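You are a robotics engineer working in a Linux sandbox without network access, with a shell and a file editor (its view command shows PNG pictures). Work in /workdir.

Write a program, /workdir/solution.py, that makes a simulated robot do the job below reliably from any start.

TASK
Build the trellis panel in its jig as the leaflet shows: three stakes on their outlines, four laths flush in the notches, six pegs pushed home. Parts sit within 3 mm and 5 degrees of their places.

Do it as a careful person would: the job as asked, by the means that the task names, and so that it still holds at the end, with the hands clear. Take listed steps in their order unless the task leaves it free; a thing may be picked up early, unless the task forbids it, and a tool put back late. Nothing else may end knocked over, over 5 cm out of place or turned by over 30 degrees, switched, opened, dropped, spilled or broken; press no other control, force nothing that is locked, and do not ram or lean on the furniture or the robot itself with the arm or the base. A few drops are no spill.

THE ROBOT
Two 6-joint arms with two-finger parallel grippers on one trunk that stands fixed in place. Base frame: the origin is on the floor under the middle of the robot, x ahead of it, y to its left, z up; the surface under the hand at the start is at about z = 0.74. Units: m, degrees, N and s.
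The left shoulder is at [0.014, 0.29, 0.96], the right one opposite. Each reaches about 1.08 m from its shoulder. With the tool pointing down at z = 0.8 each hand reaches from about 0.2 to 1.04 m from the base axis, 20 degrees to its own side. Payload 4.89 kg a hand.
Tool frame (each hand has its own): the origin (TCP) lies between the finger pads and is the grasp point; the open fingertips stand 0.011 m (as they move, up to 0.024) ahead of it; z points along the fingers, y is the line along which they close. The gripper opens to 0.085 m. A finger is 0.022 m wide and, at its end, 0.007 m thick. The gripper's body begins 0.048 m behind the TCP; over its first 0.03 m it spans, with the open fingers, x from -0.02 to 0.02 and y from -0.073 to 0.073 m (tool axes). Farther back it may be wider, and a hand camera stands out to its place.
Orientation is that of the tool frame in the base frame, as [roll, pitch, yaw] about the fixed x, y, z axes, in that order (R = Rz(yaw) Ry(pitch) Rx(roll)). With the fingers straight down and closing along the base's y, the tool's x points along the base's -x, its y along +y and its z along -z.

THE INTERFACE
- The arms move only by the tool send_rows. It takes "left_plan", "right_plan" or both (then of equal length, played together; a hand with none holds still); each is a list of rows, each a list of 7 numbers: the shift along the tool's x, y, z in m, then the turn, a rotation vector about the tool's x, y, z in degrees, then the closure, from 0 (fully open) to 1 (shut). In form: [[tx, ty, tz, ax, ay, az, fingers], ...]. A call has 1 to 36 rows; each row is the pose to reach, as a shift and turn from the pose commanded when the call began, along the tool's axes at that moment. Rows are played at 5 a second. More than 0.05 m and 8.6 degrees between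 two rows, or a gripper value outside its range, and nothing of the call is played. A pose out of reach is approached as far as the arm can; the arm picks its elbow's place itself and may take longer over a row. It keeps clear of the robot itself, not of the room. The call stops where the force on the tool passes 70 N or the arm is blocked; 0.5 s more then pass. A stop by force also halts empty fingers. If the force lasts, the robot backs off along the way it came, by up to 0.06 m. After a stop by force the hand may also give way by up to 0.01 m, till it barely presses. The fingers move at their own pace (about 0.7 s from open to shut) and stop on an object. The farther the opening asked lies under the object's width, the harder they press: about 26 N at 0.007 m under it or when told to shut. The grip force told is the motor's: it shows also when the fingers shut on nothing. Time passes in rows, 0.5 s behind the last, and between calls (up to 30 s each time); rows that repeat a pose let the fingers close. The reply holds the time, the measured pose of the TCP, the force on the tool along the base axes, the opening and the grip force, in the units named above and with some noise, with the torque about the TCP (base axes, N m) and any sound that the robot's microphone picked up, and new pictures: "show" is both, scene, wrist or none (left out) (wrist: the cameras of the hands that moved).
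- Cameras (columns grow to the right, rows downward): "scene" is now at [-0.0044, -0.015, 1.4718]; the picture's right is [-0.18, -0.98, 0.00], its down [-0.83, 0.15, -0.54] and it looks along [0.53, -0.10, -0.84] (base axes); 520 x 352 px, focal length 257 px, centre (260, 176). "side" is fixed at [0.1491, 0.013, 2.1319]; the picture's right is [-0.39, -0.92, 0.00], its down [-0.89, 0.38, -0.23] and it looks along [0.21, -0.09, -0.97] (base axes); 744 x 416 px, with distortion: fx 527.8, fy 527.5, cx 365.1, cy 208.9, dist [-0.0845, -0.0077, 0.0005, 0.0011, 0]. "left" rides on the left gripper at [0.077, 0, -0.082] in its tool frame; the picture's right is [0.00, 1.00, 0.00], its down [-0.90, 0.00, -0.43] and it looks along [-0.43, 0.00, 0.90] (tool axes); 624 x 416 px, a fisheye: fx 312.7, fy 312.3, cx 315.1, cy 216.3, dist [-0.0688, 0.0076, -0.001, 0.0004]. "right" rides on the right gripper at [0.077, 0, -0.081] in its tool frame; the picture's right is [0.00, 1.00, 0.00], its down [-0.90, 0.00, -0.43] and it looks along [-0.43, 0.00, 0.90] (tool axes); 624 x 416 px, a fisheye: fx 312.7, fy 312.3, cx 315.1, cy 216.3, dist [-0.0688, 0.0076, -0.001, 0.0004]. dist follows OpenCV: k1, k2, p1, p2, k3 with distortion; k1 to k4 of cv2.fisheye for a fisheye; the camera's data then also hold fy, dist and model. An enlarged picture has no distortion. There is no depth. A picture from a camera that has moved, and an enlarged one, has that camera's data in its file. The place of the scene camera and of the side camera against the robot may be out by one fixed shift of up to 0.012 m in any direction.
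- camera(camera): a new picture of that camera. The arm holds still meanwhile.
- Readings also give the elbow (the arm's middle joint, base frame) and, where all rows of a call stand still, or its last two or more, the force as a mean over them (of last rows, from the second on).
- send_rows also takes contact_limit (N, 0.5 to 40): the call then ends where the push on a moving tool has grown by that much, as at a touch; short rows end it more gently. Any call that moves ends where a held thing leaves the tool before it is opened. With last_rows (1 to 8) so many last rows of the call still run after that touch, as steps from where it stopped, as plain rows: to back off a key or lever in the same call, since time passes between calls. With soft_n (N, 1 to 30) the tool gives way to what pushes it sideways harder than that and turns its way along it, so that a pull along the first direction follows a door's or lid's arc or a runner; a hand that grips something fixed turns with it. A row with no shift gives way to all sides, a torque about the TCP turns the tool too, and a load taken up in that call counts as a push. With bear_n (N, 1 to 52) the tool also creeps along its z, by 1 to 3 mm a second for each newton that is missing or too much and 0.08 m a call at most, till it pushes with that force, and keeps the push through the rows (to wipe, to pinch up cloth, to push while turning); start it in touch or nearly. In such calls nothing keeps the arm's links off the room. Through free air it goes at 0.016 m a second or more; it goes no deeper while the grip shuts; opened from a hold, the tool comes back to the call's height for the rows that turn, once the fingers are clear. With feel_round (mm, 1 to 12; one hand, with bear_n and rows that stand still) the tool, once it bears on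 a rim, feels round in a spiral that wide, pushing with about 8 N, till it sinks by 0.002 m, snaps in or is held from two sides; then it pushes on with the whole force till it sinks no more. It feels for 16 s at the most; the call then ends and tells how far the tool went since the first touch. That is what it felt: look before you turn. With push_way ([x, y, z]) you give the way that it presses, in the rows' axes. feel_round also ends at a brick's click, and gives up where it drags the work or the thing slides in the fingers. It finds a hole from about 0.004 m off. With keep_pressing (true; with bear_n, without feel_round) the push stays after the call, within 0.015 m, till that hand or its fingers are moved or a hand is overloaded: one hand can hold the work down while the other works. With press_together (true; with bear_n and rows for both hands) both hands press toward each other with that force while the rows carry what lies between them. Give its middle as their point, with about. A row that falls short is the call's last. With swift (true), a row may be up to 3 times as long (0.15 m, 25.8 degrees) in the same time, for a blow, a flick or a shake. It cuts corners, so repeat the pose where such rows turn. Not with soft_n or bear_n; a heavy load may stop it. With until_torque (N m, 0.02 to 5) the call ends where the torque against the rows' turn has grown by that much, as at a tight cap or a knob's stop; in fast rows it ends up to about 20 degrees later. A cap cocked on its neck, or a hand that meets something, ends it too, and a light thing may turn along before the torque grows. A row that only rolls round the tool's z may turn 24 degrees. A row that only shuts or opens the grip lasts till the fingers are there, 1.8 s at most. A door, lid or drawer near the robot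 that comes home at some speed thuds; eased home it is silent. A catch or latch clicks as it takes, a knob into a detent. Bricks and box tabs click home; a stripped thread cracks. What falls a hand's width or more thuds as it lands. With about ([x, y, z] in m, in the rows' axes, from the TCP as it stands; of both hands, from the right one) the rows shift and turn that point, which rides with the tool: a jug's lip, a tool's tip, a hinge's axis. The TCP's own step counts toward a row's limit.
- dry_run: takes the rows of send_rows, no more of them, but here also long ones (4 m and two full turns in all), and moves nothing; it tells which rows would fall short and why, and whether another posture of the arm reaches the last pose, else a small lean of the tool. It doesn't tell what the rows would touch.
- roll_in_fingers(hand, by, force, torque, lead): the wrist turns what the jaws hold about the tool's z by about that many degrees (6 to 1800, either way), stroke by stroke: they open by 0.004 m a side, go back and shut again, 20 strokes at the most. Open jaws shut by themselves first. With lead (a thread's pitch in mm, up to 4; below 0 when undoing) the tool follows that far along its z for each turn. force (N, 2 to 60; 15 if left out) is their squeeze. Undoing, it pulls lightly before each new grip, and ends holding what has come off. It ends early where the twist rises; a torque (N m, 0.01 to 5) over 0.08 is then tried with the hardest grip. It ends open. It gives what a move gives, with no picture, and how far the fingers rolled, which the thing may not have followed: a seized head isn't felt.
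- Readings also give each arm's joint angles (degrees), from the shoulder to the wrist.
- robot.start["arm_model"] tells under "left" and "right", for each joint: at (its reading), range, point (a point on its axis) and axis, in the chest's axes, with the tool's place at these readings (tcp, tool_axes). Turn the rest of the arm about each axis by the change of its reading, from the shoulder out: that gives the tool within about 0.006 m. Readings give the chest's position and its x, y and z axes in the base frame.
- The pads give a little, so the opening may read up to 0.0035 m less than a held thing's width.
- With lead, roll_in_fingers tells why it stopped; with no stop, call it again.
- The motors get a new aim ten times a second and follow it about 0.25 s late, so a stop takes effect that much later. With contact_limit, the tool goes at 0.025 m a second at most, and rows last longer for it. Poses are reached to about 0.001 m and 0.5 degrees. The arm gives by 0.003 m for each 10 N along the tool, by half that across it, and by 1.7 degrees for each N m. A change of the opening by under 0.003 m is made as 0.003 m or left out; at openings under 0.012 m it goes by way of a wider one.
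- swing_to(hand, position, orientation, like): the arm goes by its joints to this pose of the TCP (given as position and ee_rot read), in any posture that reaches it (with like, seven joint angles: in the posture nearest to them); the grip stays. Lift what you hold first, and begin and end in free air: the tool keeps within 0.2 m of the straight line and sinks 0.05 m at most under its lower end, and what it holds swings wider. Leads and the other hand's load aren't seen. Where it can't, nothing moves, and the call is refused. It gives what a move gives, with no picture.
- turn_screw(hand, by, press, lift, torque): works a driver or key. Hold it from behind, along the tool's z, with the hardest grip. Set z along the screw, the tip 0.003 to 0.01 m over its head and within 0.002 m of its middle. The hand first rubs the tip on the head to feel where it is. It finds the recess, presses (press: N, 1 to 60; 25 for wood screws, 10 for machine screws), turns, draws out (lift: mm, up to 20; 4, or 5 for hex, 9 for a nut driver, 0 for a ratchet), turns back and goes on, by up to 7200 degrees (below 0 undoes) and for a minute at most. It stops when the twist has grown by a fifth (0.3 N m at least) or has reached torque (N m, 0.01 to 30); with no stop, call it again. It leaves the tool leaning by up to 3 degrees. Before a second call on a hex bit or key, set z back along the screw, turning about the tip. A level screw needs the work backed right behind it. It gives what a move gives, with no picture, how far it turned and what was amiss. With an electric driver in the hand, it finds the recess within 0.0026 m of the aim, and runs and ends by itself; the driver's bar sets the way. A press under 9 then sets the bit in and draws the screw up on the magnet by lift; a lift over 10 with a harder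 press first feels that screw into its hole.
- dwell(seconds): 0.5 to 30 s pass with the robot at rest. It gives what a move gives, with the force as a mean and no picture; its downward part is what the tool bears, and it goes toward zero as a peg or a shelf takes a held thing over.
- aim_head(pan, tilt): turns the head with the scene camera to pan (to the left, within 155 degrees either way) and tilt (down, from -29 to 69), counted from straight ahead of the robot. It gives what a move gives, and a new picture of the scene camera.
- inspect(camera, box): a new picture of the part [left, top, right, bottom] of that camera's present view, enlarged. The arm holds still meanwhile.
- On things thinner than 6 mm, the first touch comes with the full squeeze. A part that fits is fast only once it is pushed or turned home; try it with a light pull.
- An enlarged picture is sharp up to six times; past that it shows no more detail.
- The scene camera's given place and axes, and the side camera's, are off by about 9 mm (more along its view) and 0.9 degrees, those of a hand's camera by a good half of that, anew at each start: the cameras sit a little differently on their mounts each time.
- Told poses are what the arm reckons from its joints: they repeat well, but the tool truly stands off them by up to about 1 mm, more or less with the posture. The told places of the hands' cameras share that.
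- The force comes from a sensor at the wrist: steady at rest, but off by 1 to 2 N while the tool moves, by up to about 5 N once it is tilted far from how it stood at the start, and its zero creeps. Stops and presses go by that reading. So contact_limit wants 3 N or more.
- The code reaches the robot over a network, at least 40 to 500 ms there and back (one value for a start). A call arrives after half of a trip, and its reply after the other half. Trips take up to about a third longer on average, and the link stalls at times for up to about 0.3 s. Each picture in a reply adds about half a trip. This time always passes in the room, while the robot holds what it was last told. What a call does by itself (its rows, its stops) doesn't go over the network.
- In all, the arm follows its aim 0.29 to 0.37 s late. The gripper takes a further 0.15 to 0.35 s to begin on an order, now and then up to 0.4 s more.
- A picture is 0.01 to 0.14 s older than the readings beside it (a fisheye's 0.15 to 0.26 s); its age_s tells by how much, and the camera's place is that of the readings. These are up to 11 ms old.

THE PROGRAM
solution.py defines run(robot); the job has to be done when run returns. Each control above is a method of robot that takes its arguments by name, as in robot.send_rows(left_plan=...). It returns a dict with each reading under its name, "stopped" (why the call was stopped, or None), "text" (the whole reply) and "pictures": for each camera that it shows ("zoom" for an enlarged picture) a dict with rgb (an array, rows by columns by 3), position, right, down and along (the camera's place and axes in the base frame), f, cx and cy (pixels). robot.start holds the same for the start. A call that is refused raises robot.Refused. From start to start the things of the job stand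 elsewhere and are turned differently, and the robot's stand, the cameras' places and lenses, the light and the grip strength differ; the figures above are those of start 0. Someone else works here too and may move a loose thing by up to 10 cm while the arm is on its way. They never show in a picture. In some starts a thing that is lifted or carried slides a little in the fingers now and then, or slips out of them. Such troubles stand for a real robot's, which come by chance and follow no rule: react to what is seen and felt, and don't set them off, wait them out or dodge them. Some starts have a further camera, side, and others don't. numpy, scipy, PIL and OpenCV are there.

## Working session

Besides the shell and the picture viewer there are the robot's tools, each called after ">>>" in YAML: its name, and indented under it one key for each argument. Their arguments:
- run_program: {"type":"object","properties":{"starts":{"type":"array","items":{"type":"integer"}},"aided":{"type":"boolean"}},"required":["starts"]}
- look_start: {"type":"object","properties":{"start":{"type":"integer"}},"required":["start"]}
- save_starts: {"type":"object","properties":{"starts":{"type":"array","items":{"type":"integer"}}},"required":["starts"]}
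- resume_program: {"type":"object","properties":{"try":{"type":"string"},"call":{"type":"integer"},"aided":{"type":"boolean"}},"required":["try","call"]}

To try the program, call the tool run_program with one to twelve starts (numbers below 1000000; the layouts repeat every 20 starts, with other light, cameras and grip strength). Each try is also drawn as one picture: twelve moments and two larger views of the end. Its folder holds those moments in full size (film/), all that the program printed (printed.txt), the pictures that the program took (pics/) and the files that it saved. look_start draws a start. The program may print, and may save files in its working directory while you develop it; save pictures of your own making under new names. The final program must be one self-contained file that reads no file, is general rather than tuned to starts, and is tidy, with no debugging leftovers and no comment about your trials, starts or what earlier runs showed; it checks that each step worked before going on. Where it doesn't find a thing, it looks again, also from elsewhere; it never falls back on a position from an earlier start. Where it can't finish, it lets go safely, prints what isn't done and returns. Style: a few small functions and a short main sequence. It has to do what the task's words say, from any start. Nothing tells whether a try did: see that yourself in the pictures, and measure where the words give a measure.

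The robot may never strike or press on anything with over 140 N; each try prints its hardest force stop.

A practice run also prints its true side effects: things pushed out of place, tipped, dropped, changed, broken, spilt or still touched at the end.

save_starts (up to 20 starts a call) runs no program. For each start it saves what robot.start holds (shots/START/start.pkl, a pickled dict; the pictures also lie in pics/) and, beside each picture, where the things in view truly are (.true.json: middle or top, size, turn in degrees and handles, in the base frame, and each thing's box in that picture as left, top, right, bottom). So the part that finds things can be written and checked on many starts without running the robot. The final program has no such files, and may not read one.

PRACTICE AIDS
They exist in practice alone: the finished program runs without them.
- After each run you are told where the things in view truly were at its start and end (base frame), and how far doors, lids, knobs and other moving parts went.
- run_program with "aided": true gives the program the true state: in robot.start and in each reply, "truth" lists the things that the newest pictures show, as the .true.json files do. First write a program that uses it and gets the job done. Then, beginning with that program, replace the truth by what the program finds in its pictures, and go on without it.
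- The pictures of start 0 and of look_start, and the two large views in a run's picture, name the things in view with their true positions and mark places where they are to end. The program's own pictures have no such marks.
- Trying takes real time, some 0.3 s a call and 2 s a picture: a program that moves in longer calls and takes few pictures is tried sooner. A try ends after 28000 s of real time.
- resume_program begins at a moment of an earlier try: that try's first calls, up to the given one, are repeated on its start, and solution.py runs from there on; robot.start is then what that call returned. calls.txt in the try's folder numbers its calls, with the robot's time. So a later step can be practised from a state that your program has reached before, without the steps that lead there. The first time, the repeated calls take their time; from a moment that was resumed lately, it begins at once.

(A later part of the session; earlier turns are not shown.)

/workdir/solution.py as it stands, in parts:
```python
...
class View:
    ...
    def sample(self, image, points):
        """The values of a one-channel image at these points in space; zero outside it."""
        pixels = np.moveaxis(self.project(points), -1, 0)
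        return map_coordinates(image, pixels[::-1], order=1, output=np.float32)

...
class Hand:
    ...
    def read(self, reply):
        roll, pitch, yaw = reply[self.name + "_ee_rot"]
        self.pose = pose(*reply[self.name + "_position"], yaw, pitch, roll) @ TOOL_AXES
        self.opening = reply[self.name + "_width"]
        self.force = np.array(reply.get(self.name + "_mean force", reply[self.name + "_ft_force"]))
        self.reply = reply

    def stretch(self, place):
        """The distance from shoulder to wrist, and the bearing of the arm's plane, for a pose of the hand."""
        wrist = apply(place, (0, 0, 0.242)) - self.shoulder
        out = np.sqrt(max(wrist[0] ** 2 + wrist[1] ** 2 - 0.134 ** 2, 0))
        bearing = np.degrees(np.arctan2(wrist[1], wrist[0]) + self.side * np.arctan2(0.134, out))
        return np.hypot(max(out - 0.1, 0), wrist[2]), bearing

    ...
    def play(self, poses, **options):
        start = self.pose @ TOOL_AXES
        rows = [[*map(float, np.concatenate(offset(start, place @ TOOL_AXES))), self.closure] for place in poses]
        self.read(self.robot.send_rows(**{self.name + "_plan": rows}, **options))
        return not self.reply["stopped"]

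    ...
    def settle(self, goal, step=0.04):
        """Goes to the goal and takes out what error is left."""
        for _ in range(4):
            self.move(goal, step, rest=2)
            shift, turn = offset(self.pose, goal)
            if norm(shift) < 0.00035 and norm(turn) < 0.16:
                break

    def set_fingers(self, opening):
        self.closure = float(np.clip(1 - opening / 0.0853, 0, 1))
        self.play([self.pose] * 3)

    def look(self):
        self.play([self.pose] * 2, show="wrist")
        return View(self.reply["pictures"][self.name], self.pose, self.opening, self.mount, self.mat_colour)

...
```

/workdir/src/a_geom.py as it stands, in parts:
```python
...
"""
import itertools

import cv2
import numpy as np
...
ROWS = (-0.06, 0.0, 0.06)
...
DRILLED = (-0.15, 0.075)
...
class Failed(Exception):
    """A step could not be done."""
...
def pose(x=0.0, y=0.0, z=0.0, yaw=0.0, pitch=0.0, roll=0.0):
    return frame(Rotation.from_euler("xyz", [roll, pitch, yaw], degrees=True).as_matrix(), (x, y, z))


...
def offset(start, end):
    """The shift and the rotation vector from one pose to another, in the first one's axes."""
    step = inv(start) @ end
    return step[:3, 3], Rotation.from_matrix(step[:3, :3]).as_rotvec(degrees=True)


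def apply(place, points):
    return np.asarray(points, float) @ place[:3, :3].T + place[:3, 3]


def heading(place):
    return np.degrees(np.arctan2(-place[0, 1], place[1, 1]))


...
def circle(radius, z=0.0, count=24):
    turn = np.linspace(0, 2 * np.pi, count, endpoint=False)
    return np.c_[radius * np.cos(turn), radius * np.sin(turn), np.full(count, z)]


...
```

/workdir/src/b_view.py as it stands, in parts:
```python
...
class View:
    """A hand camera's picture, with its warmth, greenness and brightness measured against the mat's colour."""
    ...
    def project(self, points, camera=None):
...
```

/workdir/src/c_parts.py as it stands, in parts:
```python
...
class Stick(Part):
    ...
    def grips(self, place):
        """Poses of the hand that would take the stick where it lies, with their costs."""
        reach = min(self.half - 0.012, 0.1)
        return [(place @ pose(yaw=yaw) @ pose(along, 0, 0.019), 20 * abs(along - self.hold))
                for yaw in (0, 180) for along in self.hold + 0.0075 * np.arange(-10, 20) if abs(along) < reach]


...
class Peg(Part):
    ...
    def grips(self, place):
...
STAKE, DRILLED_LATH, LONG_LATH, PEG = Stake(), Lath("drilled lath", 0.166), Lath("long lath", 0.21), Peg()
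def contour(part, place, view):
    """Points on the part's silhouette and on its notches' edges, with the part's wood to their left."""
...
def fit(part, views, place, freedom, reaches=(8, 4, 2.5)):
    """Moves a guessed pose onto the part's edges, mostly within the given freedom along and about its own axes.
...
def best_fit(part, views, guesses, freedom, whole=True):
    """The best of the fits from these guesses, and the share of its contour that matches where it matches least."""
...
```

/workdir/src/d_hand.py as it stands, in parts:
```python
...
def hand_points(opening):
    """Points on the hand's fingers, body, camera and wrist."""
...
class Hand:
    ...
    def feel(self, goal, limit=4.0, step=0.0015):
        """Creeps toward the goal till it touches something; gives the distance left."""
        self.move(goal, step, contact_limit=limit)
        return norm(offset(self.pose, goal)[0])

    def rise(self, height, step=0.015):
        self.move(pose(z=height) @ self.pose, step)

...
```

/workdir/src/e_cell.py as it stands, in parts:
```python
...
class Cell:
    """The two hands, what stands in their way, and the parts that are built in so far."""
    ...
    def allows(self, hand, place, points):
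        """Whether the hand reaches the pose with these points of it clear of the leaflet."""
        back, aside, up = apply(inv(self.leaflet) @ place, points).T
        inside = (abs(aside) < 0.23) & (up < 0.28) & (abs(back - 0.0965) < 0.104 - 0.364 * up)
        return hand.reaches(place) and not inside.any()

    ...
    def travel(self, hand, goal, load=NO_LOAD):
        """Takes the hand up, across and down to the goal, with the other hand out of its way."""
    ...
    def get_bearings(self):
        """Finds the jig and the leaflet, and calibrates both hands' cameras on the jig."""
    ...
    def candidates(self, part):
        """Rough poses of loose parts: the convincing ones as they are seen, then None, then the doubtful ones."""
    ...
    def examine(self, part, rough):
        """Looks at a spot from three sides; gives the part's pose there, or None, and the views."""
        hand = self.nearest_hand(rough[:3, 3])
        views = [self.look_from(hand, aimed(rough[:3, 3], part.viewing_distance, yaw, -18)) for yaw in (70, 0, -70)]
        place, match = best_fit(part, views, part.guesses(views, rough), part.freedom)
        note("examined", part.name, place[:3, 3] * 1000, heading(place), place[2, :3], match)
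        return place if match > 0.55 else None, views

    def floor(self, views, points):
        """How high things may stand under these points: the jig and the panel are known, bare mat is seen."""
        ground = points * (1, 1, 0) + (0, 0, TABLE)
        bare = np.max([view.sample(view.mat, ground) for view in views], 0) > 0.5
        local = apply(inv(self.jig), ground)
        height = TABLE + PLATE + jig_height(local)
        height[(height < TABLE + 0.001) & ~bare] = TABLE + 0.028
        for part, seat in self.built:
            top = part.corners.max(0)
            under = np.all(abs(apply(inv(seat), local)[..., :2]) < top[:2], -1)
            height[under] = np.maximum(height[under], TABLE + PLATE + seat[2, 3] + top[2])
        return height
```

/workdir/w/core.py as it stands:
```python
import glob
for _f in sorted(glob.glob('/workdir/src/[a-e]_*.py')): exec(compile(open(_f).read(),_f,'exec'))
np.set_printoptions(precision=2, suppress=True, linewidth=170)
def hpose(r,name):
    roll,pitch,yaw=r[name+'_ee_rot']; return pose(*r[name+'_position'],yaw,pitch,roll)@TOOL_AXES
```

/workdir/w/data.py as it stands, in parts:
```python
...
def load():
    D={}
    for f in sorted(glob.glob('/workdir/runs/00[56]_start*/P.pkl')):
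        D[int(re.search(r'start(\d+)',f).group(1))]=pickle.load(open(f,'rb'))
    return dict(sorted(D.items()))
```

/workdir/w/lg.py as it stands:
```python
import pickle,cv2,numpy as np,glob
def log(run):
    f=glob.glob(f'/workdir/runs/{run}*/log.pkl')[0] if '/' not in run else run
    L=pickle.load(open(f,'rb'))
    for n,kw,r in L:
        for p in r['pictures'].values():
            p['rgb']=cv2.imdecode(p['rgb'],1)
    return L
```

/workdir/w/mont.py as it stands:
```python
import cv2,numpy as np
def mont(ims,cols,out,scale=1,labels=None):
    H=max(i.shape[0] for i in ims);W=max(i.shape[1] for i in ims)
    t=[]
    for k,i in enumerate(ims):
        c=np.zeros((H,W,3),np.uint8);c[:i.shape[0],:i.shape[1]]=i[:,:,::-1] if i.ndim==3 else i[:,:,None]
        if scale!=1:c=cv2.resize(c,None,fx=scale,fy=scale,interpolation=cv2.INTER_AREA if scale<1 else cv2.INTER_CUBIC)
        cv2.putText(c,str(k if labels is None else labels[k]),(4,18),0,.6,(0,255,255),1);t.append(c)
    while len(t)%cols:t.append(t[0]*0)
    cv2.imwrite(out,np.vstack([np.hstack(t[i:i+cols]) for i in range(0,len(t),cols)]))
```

```bash
cd /workdir; python - <<'E'
s=open('src/c_parts.py').read()
s=s.replace('''        reach = min(self.half - 0.012, 0.1)
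        return [(place @ pose(yaw=yaw) @ pose(along, 0, 0.019), 20 * abs(along - self.hold))
                for yaw in (0, 180) for along in self.hold + 0.0075 * np.arange(-10, 20) if abs(along) < reach]''','''        return [(place @ pose(yaw=yaw) @ pose(along, 0, 0.019), 40 * abs(along - self.hold))
                for yaw in (0, 180) for along in self.hold + 0.0075 * np.arange(-8, 6) if along > 0.012 - self.half]''')
open('src/c_parts.py','w').write(s)
s=open('src/a_geom.py').read()
s=s.replace("import itertools\n","import itertools\nfrom collections import namedtuple\n")
open('src/a_geom.py','w').write(s)
E
cat > src/f_job.py <<'E'


# ---------------------------------------------------------------- moving a part

Plan = namedtuple("Plan", "cost hand place views grip opening target")
CLEAN = 6


def plan_move(cell, part, place, views, targets, target_views=()):
    """The cheapest way to take the part from its place to one of the poses that targets gives for a hand."""
    def blocked(seen, at, points):
        points = apply(at, points)
        return np.sum(points[:, 2] < cell.floor(seen, points))

    def strain(hand, at):
        return 0.004 * abs(heading(at)) + 10 * max(hand.stretch(at)[0] - 0.72, 0) + 1 - at[2, 2]

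    picks, best = [], Plan(np.inf, *[None] * 6)
    for spare, tightness in ((0.012, 0), (0.005, 1)):
        points = hand_points(part.width + spare)
        for grip, cost in part.grips(place):
            cost += tightness + 2 * blocked(views, grip, points)
            picks += [(cost + strain(hand, grip), hand, grip, part.width + spare)
                      for hand in cell.hands if cell.allows(hand, grip, points)]
    points = hand_points(part.width + 0.008)
    for cost, hand, grip, opening in sorted(picks, key=lambda pick: pick[0]):
        for target in targets(hand) if cost < best.cost else ():
            goal = target @ inv(place) @ grip
            total = cost + strain(hand, goal)
            if total < best.cost and goal[2, 2] > 0.7 and cell.allows(hand, goal, points):
                if not blocked(target_views, pose(z=0.008 * (part is PEG)) @ goal, points):
                    best = Plan(total, hand, place, views, grip, opening, target)
    return best


def check_grip(hand, part):
    if not part.width - 0.0045 < hand.opening < part.width + 0.002:
        raise Failed(f"the {hand.name} hand doesn't hold the {part.name}")


def pick(cell, part, plan):
    """Takes the part after a last look; gives its pose in the hand."""
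    hand, grasp = plan.hand, inv(plan.place) @ plan.grip
    cell.travel(hand, pose(z=0.05) @ plan.grip)
    hand.set_fingers(plan.opening)
    view = hand.look()
    match = fit(part, [view], plan.place, (0.002, 0.002, 0.002, 2, 2, 2), (6, 3, 2))[2].mean()
    note("hover", match)
    if match < 0.6:
        raise Failed(f"the {part.name} is no longer where it was")
    grip = fit(part, [view, *plan.views], plan.place, part.freedom, (4, 2))[0] @ grasp
    hand.settle(pose(z=0.02) @ grip)
    left = hand.feel(grip, step=0.003)
    note("down", left * 1000, hand.reply["stopped"])
    if left > 0.004:
        raise Failed(f"something is in the way of the fingers at the {part.name}")
    held = inv(hand.pose) @ grip @ inv(grasp)
    hand.set_fingers(0)
    note("grip", hand.opening)
    check_grip(hand, part)
    hand.rise(0.02, 0.007)
    return held


def in_hand(hand, part, held):
    """The held part's pose in the hand, as it is now."""
    view = hand.look()
    check_grip(hand, part)
    place, match = best_fit(part, [view], [hand.pose @ held], part.play_in_hand, whole=False)
    new = inv(hand.pose) @ place
    note("in hand", offset(held, new)[0] * 1000, offset(held, new)[1], match)
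    return new


def deliver(cell, part, plan, held):
    """Brings the held part just over its target; gives the hand's pose that sets it there."""
    hand = plan.hand
    cell.travel(hand, pose(z=0.035) @ plan.target @ inv(held), apply(held, part.corners))
    for height in (0.02, 0.02 if part is PEG else 0.012):
        held = in_hand(hand, part, held)
        hand.settle(pose(z=height) @ plan.target @ inv(held))
    return plan.target @ inv(held)


def let_go(hand, part):
    hand.set_fingers(part.width + 0.008)
    hand.rise(0.04, 0.01)


def insert(cell, part, plan, goal):
    hand = plan.hand
    base = hand.force
    hand.feel(pose(z=-0.003) @ goal, 8)
    note("inserted", offset(goal, hand.pose)[0] * 1000, hand.force - base, hand.reply["stopped"])
    hand.play([hand.pose] * 8, bear_n=20)
    note("pressed", offset(goal, hand.pose)[0] * 1000, offset(goal, hand.pose)[1], hand.force - base, hand.reply["stopped"])
    hand.look()
    let_go(hand, part)
    hand.look()


def build_in(cell, part, seat):
    for _ in range(3):
        try:
            for rough in cell.candidates(part):
                if rough is None:
                    continue
                place, views = cell.examine(part, rough)
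                if place is not None:
                    break
            else:
                raise Failed(f"no {part.name} was found")
            cell.last_seen = place[:3, 3]
            plan = plan_move(cell, part, place, views, lambda hand: [hand.jig @ seat @ pose(yaw=yaw) for yaw in part.turns])
            if plan.hand is None:
                raise Failed("no plan")
            note("plan", plan.cost, plan.hand.name, heading(plan.grip), plan.opening, (inv(place) @ plan.grip)[:3, 3] * 1000)
            insert(cell, part, plan, deliver(cell, part, plan, pick(cell, part, plan)))
            cell.built.append((part, seat))
            return
        except Failed as trouble:
            note("FAILED", trouble)


def run(robot):
    cell = Cell(robot)
    cell.get_bearings()
    for v in ROWS:
        build_in(cell, STAKE, pose(0, v, 0.008))
    for u in DRILLED:
        build_in(cell, DRILLED_LATH, pose(u, 0, 0.008, 90))
    for u in (-0.075, 0):
        build_in(cell, LONG_LATH, pose(u, 0, 0.008, 90))
    for u, v in itertools.product(DRILLED, ROWS):
        build_in(cell, PEG, pose(u, v, 0.016))
    for hand in cell.hands:
        cell.travel(hand, hand.home)
E
python - <<'E'
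s=open('/workdir/src/e_cell.py').read()
s=s.replace("bare = np.max([view.sample(view.mat, ground) for view in views], 0) > 0.5","bare = np.any([view.sample(view.mat, ground) > 0.5 for view in views], 0)")
open('/workdir/src/e_cell.py','w').write(s)
E
cat > src/dev.py <<'E'


import pickle as _pk, time as _tm
np.set_printoptions(precision=2, suppress=True, linewidth=170)
class _Rec:
    def __init__(s, robot):
        s.robot = robot; s.start = robot.start; s.Refused = robot.Refused; s.log = []; s.add('start', {}, robot.start)
    def add(s, n, kw, r):
        q = dict(r); q['pictures'] = {c: {k: (cv2.imencode('.png', v)[1] if k == 'rgb' else v) for k, v in p.items()} for c, p in r.get('pictures', {}).items()}
        s.log.append((n, kw, q))
    def __getattr__(s, n):
        def f(**kw):
            r = getattr(s.robot, n)(**kw); s.add(n, kw, r)
            if r.get('stopped') and 'as much as was asked' not in r['stopped']: note('!!stop', r['stopped'][:150])
            if 'sound' in r['text'] or 'heard' in r['text']: note('!!sound', [l for l in r['text'].split('\n') if 'sound' in l or 'heard' in l])
            return r
        return f
_NOTES = open('notes.txt', 'w')
def note(*a):
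    print(len(REC.log) - 1, *[round(float(x), 3) if isinstance(x, (float, np.floating)) else x[:50] if isinstance(x, str) and 'as was asked' in x else x for x in a], file=_NOTES, flush=True)
_run = run
_init = Cell.__init__
def _keep(s, robot):
    global CELL
    CELL = s; _init(s, robot)
Cell.__init__ = _keep
def run(robot):
    global REC
    REC = rec = _Rec(robot)
    try: _run(rec)
    finally:
        _pk.dump(rec.log, open('log.pkl', 'wb'))
        _pk.dump({h.name: (h.mount, h.jig, h.mat_colour) for h in CELL.hands} | {'leaflet': CELL.leaflet}, open('cal.pkl', 'wb'))
        note('end', rec.log[-1][2]['clock'])
E
cat > mk.sh <<'E'
cd /workdir; cat src/[a-f]_*.py src/${1:-dev.py} > solution.py; python -m py_compile solution.py
E
sh mk.sh
```

```text
(no output)
```

>>> run_program:
  starts: [0]

```text
start 0: the program ran to its end; ended at 1438 s after 700 calls; force stops 0; side effects: none; picture: runs/008_start0/film.png
truly, at the start (base frame, m): notched stake middle [0.318, -0.296, 0.748], turned -93.0 degrees; notched stake middle [0.377, -0.177, 0.748], turned -88.0 degrees; notched stake middle [0.42, -0.13, 0.748], turned -90.0 degrees; drilled lath middle [0.655, 0.068, 0.748], turned 115.0 degrees; long lath middle [0.409, 0.095, 0.748], turned 0.0 degrees; long lath middle [0.62, 0.218, 0.748], turned -163.0 degrees; drilled lath middle [0.396, 0.178, 0.748], turned -30.0 degrees; wooden peg middle [0.538, -0.52, 0.754], turned 171.0 degrees; wooden peg middle [0.626, -0.476, 0.754], turned 158.0 degrees; wooden peg middle [0.612, -0.385, 0.754], turned 80.0 degrees; wooden peg middle [0.371, -0.442, 0.754], turned 69.0 degrees; wooden peg middle [0.399, -0.39, 0.754], turned 31.0 degrees; wooden peg middle [0.532, -0.37,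 0.754], turned -31.0 degrees; leaflet middle [0.858, -0.119, 0.873], turned -88.0 degrees; peg holder middle [0.515, -0.44, 0.751], turned -90.0 degrees; masking tape middle [0.87, 0.31, 0.752], turned -90.0 degrees
truly, at the end (base frame, m): notched stake middle [0.548, -0.14, 0.76], turned -90.0 degrees; notched stake middle [0.488, -0.139, 0.76], turned -90.0 degrees; notched stake middle [0.608, -0.14, 0.76], turned -90.0 degrees; drilled lath middle [0.548, -0.065, 0.76], turned 179.0 degrees; long lath middle [0.548, -0.14, 0.76], turned 0.0 degrees; long lath middle [0.548, -0.215, 0.76], turned 180.0 degrees; drilled lath middle [0.549, -0.29, 0.76], turned 0.0 degrees; wooden peg middle [0.538, -0.52, 0.754], turned 171.0 degrees; wooden peg middle [0.591, -0.082, 0.765], turned 93.0 degrees; wooden peg middle [0.562, -0.29, 0.775], turned 90.0 degrees; wooden peg middle [0.371, -0.442, 0.754], turned 69.0 degrees; wooden peg middle [0.602, -0.127, 0.775], turned 170.0 degrees; wooden peg middle [0.54, -0.071, 0.775], turned -103.0 degrees; grooved post middle [0.432, 0.735, 0.811], turned 90.0 degrees; grooved post middle [0.358, 0.735, 0.811], turned 0.0 degrees; short side board middle [0.565, 0.696, 0.77], turned 0.0 degrees
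```

```bash
cd /workdir; cat runs/008_start0/notes.txt | cut -c1-190
```

```text
25 calibrated left [ 547.49 -139.54  752.04] 89.899 0.738 [ 0.76 -0.13  0.74] 2.0
47 calibrated right [ 548.16 -138.81  752.94] 90.037 0.751 [ 0.77 -0.13  0.74] 2.0
55 examined stake [ 420.43 -128.59  748.87] 90.086 [ 0.01 -0.11  0.99] 0.858
55 plan 0.726 right -89.914 0.032 [37.5  0.  19. ]
58 hover 0.934
63 down 0.267 None
64 grip 0.02
69 in hand [-0.5  -0.42  1.01] [-0.33  0.12  0.31] 0.914
74 in hand [ 0.1  -0.01  0.11] [-0.13 -0.03  0.01] 0.9
79 inserted [ 0.3   0.06 -0.21] [0.09 0.68 1.21] stopped in row 11 (right hand): the force on the t
80 pressed [ 0.3   0.16 -0.31] [0.12 0.05 0.21] [-4.37 -1.72 17.63] None
94 examined stake [ 318.55 -295.71  748.08] 87.446 [ 0.   -0.14  0.99] 0.643
94 plan 4.72 left 87.446 0.032 [-37.5  -0.   19. ]
99 hover 0.902
104 down 53.341 None
104 FAILED something is in the way of the fingers at the stake
115 examined stake [ 318.58 -295.33  748.11] 87.491 [ 0.   -0.09  1.  ] 0.775
115 plan 0.714 left 87.491 0.032 [-37.5  -0.   19. ]
120 hover 0.961
125 down 45.746 None
125 FAILED something is in the way of the fingers at the stake
136 examined stake [ 318.6  -295.71  747.6 ] 87.461 [ 0.  -0.1  1. ] 0.619
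136 plan 2.835 right -92.539 0.032 [90. -0. 19.]
139 hover 0.925
142 down 0.362 None
143 grip 0.02
148 in hand [-0.05 -0.12  0.39] [ 0.87 -0.69  0.02] 0.942
153 in hand [-0.21  0.06 -0.16] [ 1.71 -0.06  0.02] 0.886
158 inserted [-0.53 -0.2   0.63] [-0.05 -0.47  1.31] stopped in row 10 (right hand): the force on the t
159 pressed [-0.54  0.17 -0.09] [-0.17 -0.02 -0.16] [-3.3  -2.83 17.32] None
173 examined stake [ 377.75 -176.44  748.29] 91.654 [ 0.   -0.11  0.99] 0.861
173 plan 0.72 right -88.346 0.032 [37.5 -0.  19. ]
176 hover 0.947
181 down 0.381 None
182 grip 0.02
187 in hand [-0.25  0.54  0.13] [ 1.04  0.13 -0.25] 0.948
192 in hand [-0.08  0.01 -0.05] [ 0.85 -0.09  0.03] 0.925
197 inserted [ 0.44 -0.06  0.17] [ 0.18 -0.53  1.62] stopped in row 11 (right hand): the force on the t
198 pressed [ 0.44  0.01 -0.54] [0.1  0.14 0.15] [-4.16 -2.56 17.53] None
214 examined drilled lath [395.78 178.41 749.08] -29.944 [-0.    0.13  0.99] 0.804
214 plan 0.129 right -29.944 0.032 [-30.   0.  19.]
218 hover 0.976
223 down 0.595 None
224 grip 0.02
229 in hand [0.03 0.28 1.13] [ 0.2  -2.52  0.3 ] 0.654
234 in hand [-0.34 -0.11  1.37] [-0.03  0.84 -0.06] 0.673
239 inserted [-0.46  0.16  1.5 ] [-0.17  0.17  0.27] stopped in row 10 (right hand): the force on the t
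240 pressed [0.46 0.26 0.73] [-0.33  0.33 -0.06] [-4.11 -0.67 17.64] None
254 examined drilled lath [654.7   68.77 748.15] -64.892 [-0.   -0.01  1.  ] 0.741
254 plan 0.26 right -64.892 0.032 [-30.   0.  19.]
259 hover 1.0
264 down 0.785 None
265 grip 0.02
270 in hand [-0.19  0.23  2.24] [ 0.27 -2.08 -0.04] 0.685
275 in hand [-0.08  0.06 -0.07] [0.44 0.87 0.02] 0.618
280 inserted [-0.64 -0.26  1.11] [-0.27 -0.29 -0.14] stopped in row 11 (right hand): the force on the t
281 pressed [ 0.36 -0.37  1.13] [ 0.08  0.22 -0.13] [-4.67 -2.63 17.77] None
295 examined long lath [619.47 217.75 748.32] 16.537 [-0.   -0.13  0.99] 0.939
295 plan 0.075 left 16.537 0.032 [-30.  -0.  19.]
298 hover 0.991
303 down 0.341 None
304 grip 0.02
309 in hand [ 0.08 -0.3  -0.2 ] [ 0.57 -0.09 -0.4 ] 0.727
314 in hand [-0.05 -0.16 -0.53] [ 0.12  0.35 -0.12] 0.653
319 inserted [-0.01 -0.25 -0.58] [-0.21  2.02  4.96] None
320 pressed [-0.01 -0.45 -0.88] [-0.04 -0.31  0.3 ] [-3.77  4.54 17.24] None
336 examined long lath [408.75  95.31 748.59] 0.209 [-0.  0.  1.] 0.811
336 plan 0.001 right 0.209 0.032 [-30.   0.  19.]
341 hover 1.0
346 down 0.669 None
347 grip 0.02
352 in hand [ 0.02 -0.57  1.04] [-0.05 -0.45  0.05] 0.712
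357 in hand [ 0.1  -0.14  1.49] [-0.13 -0.89 -0.11] 0.692
362 inserted [0.51 0.57 1.96] [0.09 0.2  1.4 ] stopped in row 11 (right hand): the force on the t
363 pressed [0.82 0.67 1.67] [ 0.   -0.34 -0.11] [-3.26 -1.66 17.59] None
379 examined peg [ 612.69 -200.2   767.27] 9.466 [-0.98  0.01 -0.19] 0.153
389 examined peg [ 476.55 -188.74  765.66] -102.945 [-0.98  0.03  0.21] 0.368
395 examined peg [ 606.51 -111.9   746.16] 134.21 [-0.43  0.04  0.9 ] 0.294
403 examined peg [ 400.64 -389.72  754.08] 0.651 [0.06 0.02 1.  ] 0.6
403 plan 0.004 right -0.0 0.026 [ 1.03  0.35 25.47]
406 hover 1.0
411 down 0.679 None
412 grip 0.014
417 in hand [ 3.59  0.4  -5.43] [-1.55  5.65 -0.05] 0.974
422 in hand [-0.07 -0.02  0.25] [ 0.21 -1.88 -0.02] 0.769
427 inserted [0.09 0.1  8.  ] [-0.13 -0.48  0.01] stopped in row 13 (right hand): the force on the t
428 pressed [ 1.66  0.41 -0.92] [-0.08 -0.57 -0.03] [ 0.52 -0.85 12.5 ] None
441 examined peg [ 612.94 -383.89  754.27] -0.126 [0.05 0.01 1.  ] 0.667
441 plan 0.002 right -0.0 0.026 [ 0.87  0.18 25.48]
444 hover 0.974
449 down 0.416 None
450 grip 0.014
455 in hand [ 4.1  -0.12 -6.15] [-1.16  5.3   0.01] 0.974
460 in hand [-0.31  0.01  0.58] [ 0.49 -2.64  0.08] 0.861
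465 inserted [-0.18  0.35  8.03] [0.01 0.56 0.56] stopped in row 12 (right hand): the force on the t
466 pressed [2.34 0.26 1.03] [-0.17 -0.43  0.01] [ 0.86  0.91 13.67] None
479 examined peg [602.58 -92.65 757.27] 78.879 [-0.96  0.01  0.27] 0.25
485 examined peg [ 672.12 -292.75  747.02] 143.79 [-1.  0.  0.] 0.878
485 plan 13.646 right 143.79 0.026 [-16.14   0.01  18.74]
489 hover 0.923
494 !!stop stopped in row 6 (right hand): the arm was blocked (forearm on something outside); the commanded pose is now the measured one
494 down 26.601 stopped in row 6 (right hand): the arm was blocked (forearm on something outside); the commanded pose is now the measured one
494 FAILED something is in the way of the fingers at the peg
505 examined peg [ 627.49 -475.03  753.85] -45.478 [0.02 0.06 1.  ] 0.618
505 plan 0.184 right 45.0 0.026 [ 0.39  1.08 25.46]
508 hover 1.0
513 down 0.225 None
514 grip 0.014
519 in hand [-0.65  4.17 -5.94] [-5.98 -0.49 -0.02] 0.974
524 in hand [0.07 0.05 0.13] [1.94 0.84 0.01] 0.868
529 inserted [-0.02  0.93  7.31] [0.38 0.34 0.5 ] stopped in row 13 (right hand): the force on the t
530 pressed [ 0.73  0.61 -0.4 ] [ 0.02 -0.45  0.08] [-0.77  0.57 13.5 ] None
543 examined peg [602.58 -84.8  758.11] -82.617 [-0.96  0.02 -0.28] 0.185
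549 examined peg [ 672.25 -292.88  747.11] 144.183 [-1.   -0.    0.04] 0.942
549 plan 5.629 right 144.184 0.026 [-15.68  -0.01  19.35]
553 hover 0.86
554 !!stop stopped in row 4 (right hand): the arm was blocked (forearm on something outside); the commanded pose is now the measured one
555 !!stop stopped in row 4 (right hand): the arm was blocked (forearm on something outside); the commanded pose is now the measured one
556 !!stop stopped in row 4 (right hand): the arm was blocked (forearm on something outside); the commanded pose is now the measured one
557 !!stop stopped in row 4 (right hand): the arm was blocked (forearm on something outside); the commanded pose is now the measured one
558 !!stop stopped in row 9 (right hand): the arm was blocked (forearm on something outside); the commanded pose is now the measured one
558 down 49.459 stopped in row 9 (right hand): the arm was blocked (forearm on something outside); the commanded pose is now the measured one
558 FAILED something is in the way of the fingers at the peg
569 examined peg [ 672.18 -292.93  746.97] 144.066 [-1.    0.    0.01] 0.912
569 plan 13.645 right 144.066 0.026 [-16.08   0.    18.83]
573 hover 0.942
578 !!stop stopped in row 3 (right hand): the arm was blocked (forearm on something outside); the commanded pose is now the measured one
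578 down 29.508 stopped in row 3 (right hand): the arm was blocked (forearm on something outside); the commanded pose is now the measured one
578 FAILED something is in the way of the fingers at the peg
589 examined peg [ 672.19 -292.87  747.3 ] 143.885 [-1.   -0.01  0.04] 0.861
589 plan 1.945 right 143.898 0.026 [-18.09  -0.11  15.44]
593 hover 0.846
598 down 0.358 None
599 grip 0.014
605 in hand [ 3.28 -0.04  0.02] [-2.8   6.54 -0.1 ] 0.809
610 in hand [-4.29 -0.1   0.62] [-1.45  0.55  0.02] 0.844
615 inserted [10.03  0.89  9.01] [0.2  0.18 0.05] stopped in row 8 (right hand): the force on the to
616 pressed [13.49  1.53  1.33] [-0.08 -0.01 -0.04] [-2.11  4.56 14.4 ] None
630 examined peg [ 400.25 -342.66  746.97] 57.625 [-1.    0.   -0.04] 0.932
630 plan 9.323 right 57.632 0.026 [-16.58   0.05  18.11]
634 hover 1.0
639 down 2.367 stopped in row 7 (right hand): the force on the to
640 grip 0.014
645 in hand [ 5.04  0.19 -1.23] [-1.47  5.1  -0.05] 0.875
650 in hand [ 0.38 -0.04 -0.08] [ 0.23  0.6  -0.06] 0.958
655 inserted [ 8.25  0.59 10.18] [0.14 0.24 0.22] stopped in row 9 (right hand): the force on the to
656 pressed [13.37  0.7  -0.81] [-0.11 -0.48  0.14] [-0.33 -0.41 12.73] None
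669 examined peg [ 533.33 -369.    754.33] -0.056 [0.06 0.02 1.  ] 0.636
669 plan 0.123 right -30.0 0.026 [ 1.1   0.31 25.46]
672 hover 1.0
677 down 0.943 None
678 grip 0.014
683 in hand [ 3.14 -1.96 -5.19] [-0.29  7.11 -0.08] 0.976
688 in hand [ 0.19 -0.1  -0.04] [-0.86 -1.12 -0.1 ] 0.842
693 inserted [ 0.22 -0.    8.07] [0.52 0.09 0.85] stopped in row 13 (right hand): the force on the t
694 pressed [2.32 0.54 0.67] [-0.26 -0.55 -0.07] [-0.1  -1.27 13.2 ] None
700 end 1438.2
```

View /workdir/runs/008_start0/film.png

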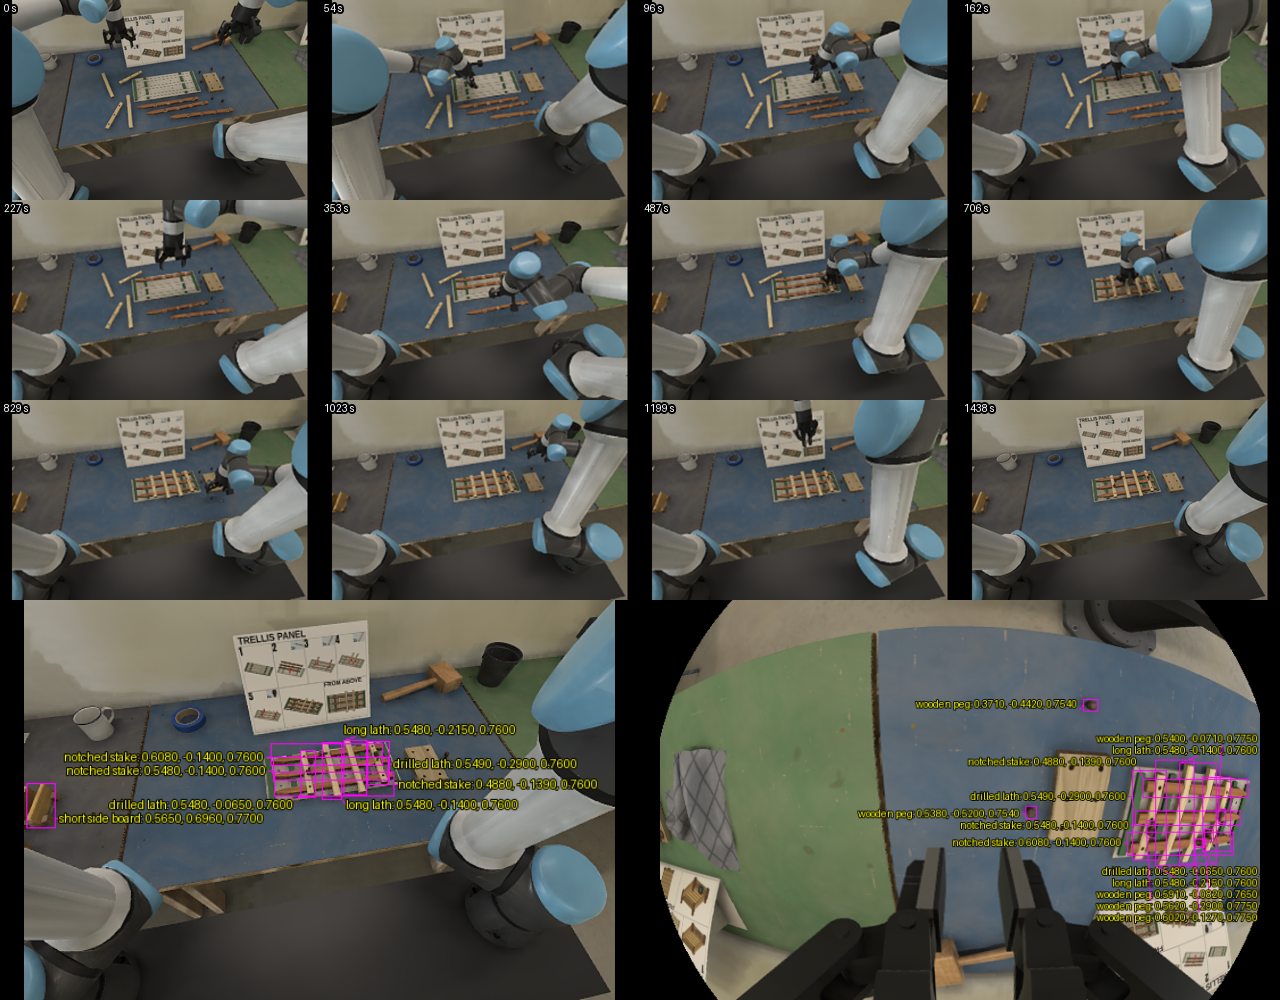

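```bash
cd /workdir/w; cat >> lg.py <<'E'
import os
from core import *
from mont import mont
class Run:
    def __init__(s,run):
        s.dir=glob.glob(f'/workdir/runs/{run}')[0] if '_' in run else glob.glob(f'/workdir/runs/{run}*')[0]
        s.L=pickle.load(open(s.dir+'/log.pkl','rb')); s.cal=pickle.load(open(s.dir+'/cal.pkl','rb'))
    def pics(s,a=0,b=10**9): return [i for i,(n,k,r) in enumerate(s.L) if r['pictures'] and a<=i<=b and i>0]
    def view(s,i):
        r=s.L[i][2]; h=[k for k in r['pictures'] if k in('left','right')][0]; p=dict(r['pictures'][h]); p['rgb']=cv2.imdecode(p['rgb'],1)
        v=View(p,hpose(r,h),r[h+'_width'],s.cal[h][0],s.cal[h][2]); v.name=h; v.jig=s.cal[h][1]; return v
def crop(v,centre,size,k,things=()):
    im=cv2.resize(v.picture['rgb'],None,fx=k,fy=k,interpolation=cv2.INTER_CUBIC)
    for part,place,col in things:
        p,a=contour(part,place,v)
        for q in v.project(p): cv2.circle(im,tuple(np.int32((q+.5)*k*16-8)),20,col,-1,cv2.LINE_AA,4)
    c=np.clip(v.project(centre),size/2,np.array([624,416])-size/2); x,y=np.int32((c-size/2)*k)
    return im[y:y+size*k,x:x+size*k]
E
python - <<'E'
from lg import *
R=Run('008'); print(R.pics(395,432))
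P=pose(.39964,-.38972,.754)
ims=[crop(R.view(i),P[:3,3],80,5,[(PEG,P,(0,255,0))]) for i in R.pics(397,406)]
for i in R.pics(407,432):
    v=R.view(i); H=v.hand_pose@pose(0,0,-.0255); ims.append(crop(v,H[:3,3],100,4,[(PEG,H,(0,255,0))]))
mont(ims,4,'a.png',1,R.pics(397,432))
E
```

```text
[395, 397, 399, 401, 403, 406, 417, 422, 429, 432]
```

View /workdir/w/a.png

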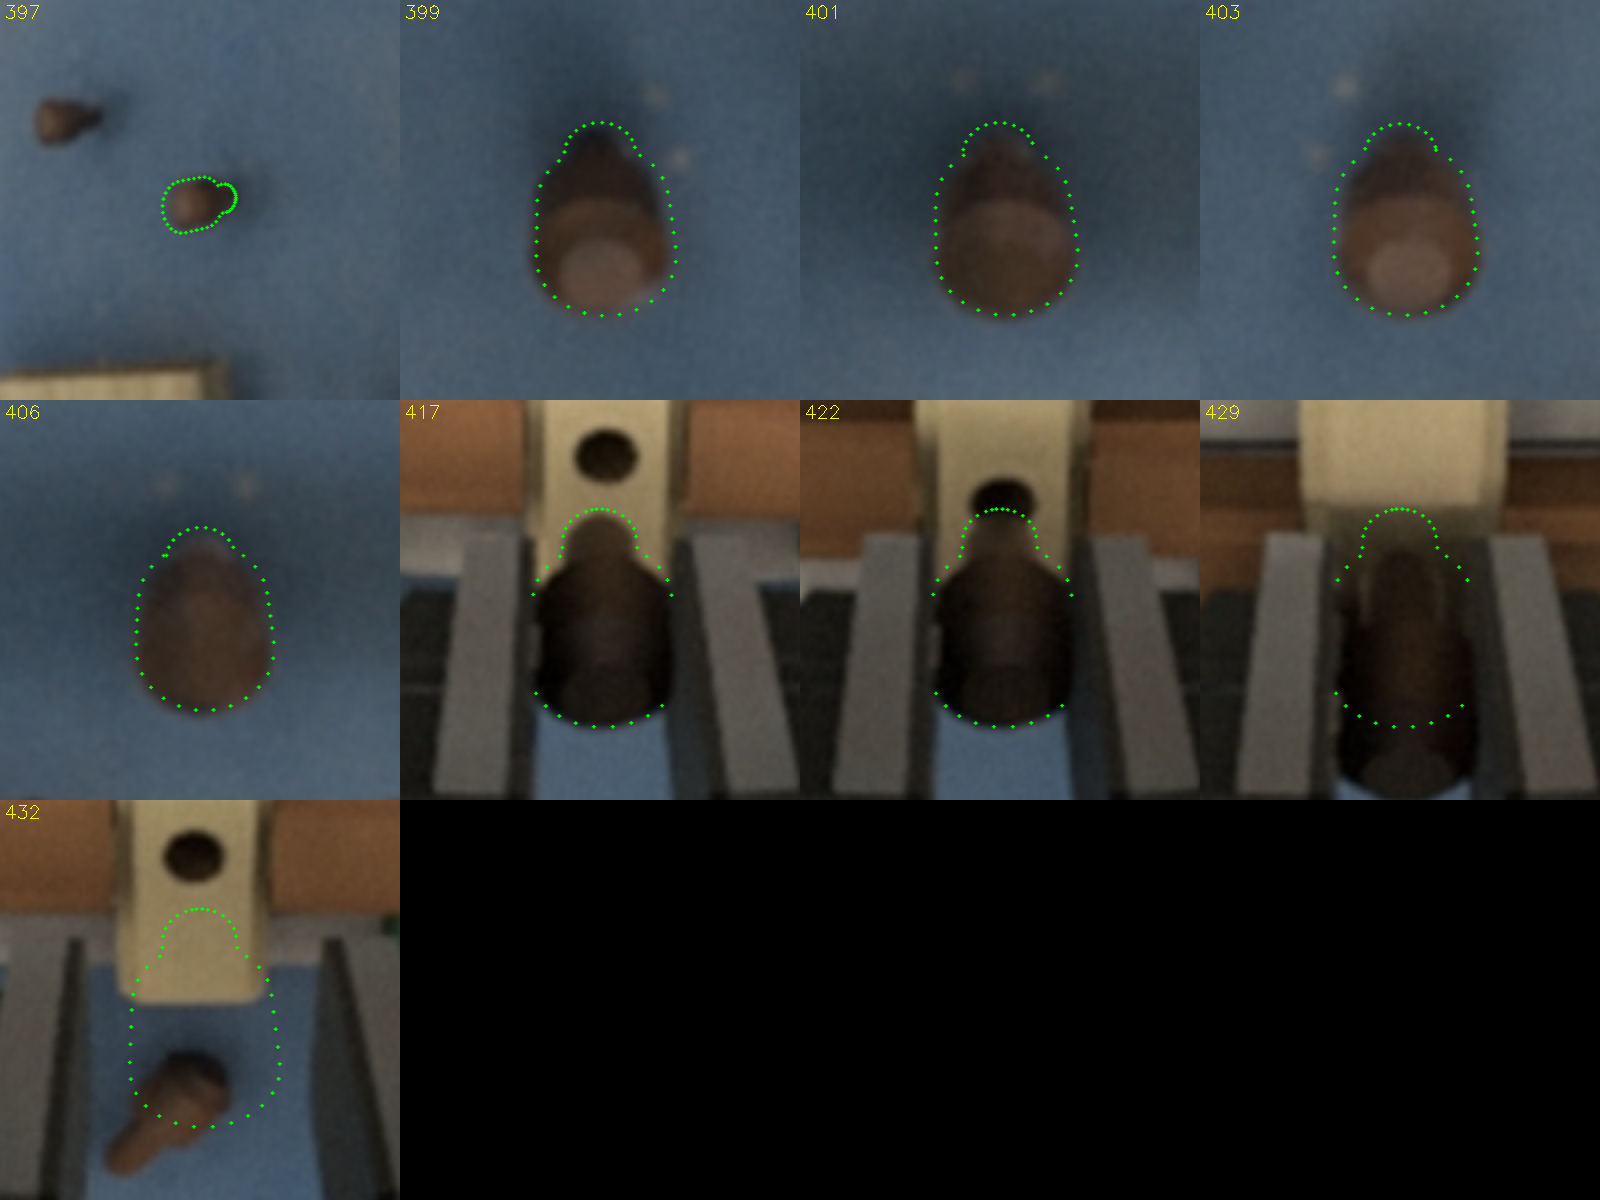

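```bash
cd /workdir/w; python - <<'E'
from lg import *
R=Run('008'); ims=[];lab=[]
for i,part,al in ((74,STAKE,-1),(81,STAKE,-1),(229,DRILLED_LATH,1),(234,DRILLED_LATH,1),(357,LONG_LATH,1),(364,LONG_LATH,1)):
    v=R.view(i); H=v.hand_pose@inv(pose(-.03,0,.019) if al==1 else pose(.0375,0,.019,180))
    f,p,ok=fit(part,[v],H,(.01,.0015,.0001,.1,.1,1)); print(i,offset(H,f)[0]*1000,ok.mean())
    im=cv2.resize(v.picture['rgb'],None,fx=2,fy=2,interpolation=cv2.INTER_CUBIC)
    for q,o in zip(v.project(apply(f,p)),ok): cv2.circle(im,tuple(np.int32((q+.5)*2*16-8)),16,(0,255,0) if o else (255,0,0),-1,cv2.LINE_AA,4)
    ims.append(im[:,300:950]);lab.append(i)
mont(ims,3,'a.png',1,lab)
E
```

```text
74 [-0.59 -0.03  0.15] 0.8472222222222222
81 [-0.75 -0.01  0.21] 0.9295774647887324
229 [ 0.05 -0.01 -0.03] 0.6229508196721312
234 [-0.09 -0.02  0.  ] 0.6206896551724138
357 [ 0.02 -0.   -0.  ] 0.6716417910447762
364 [-0.05  0.15 -0.03] 0.7910447761194029
```

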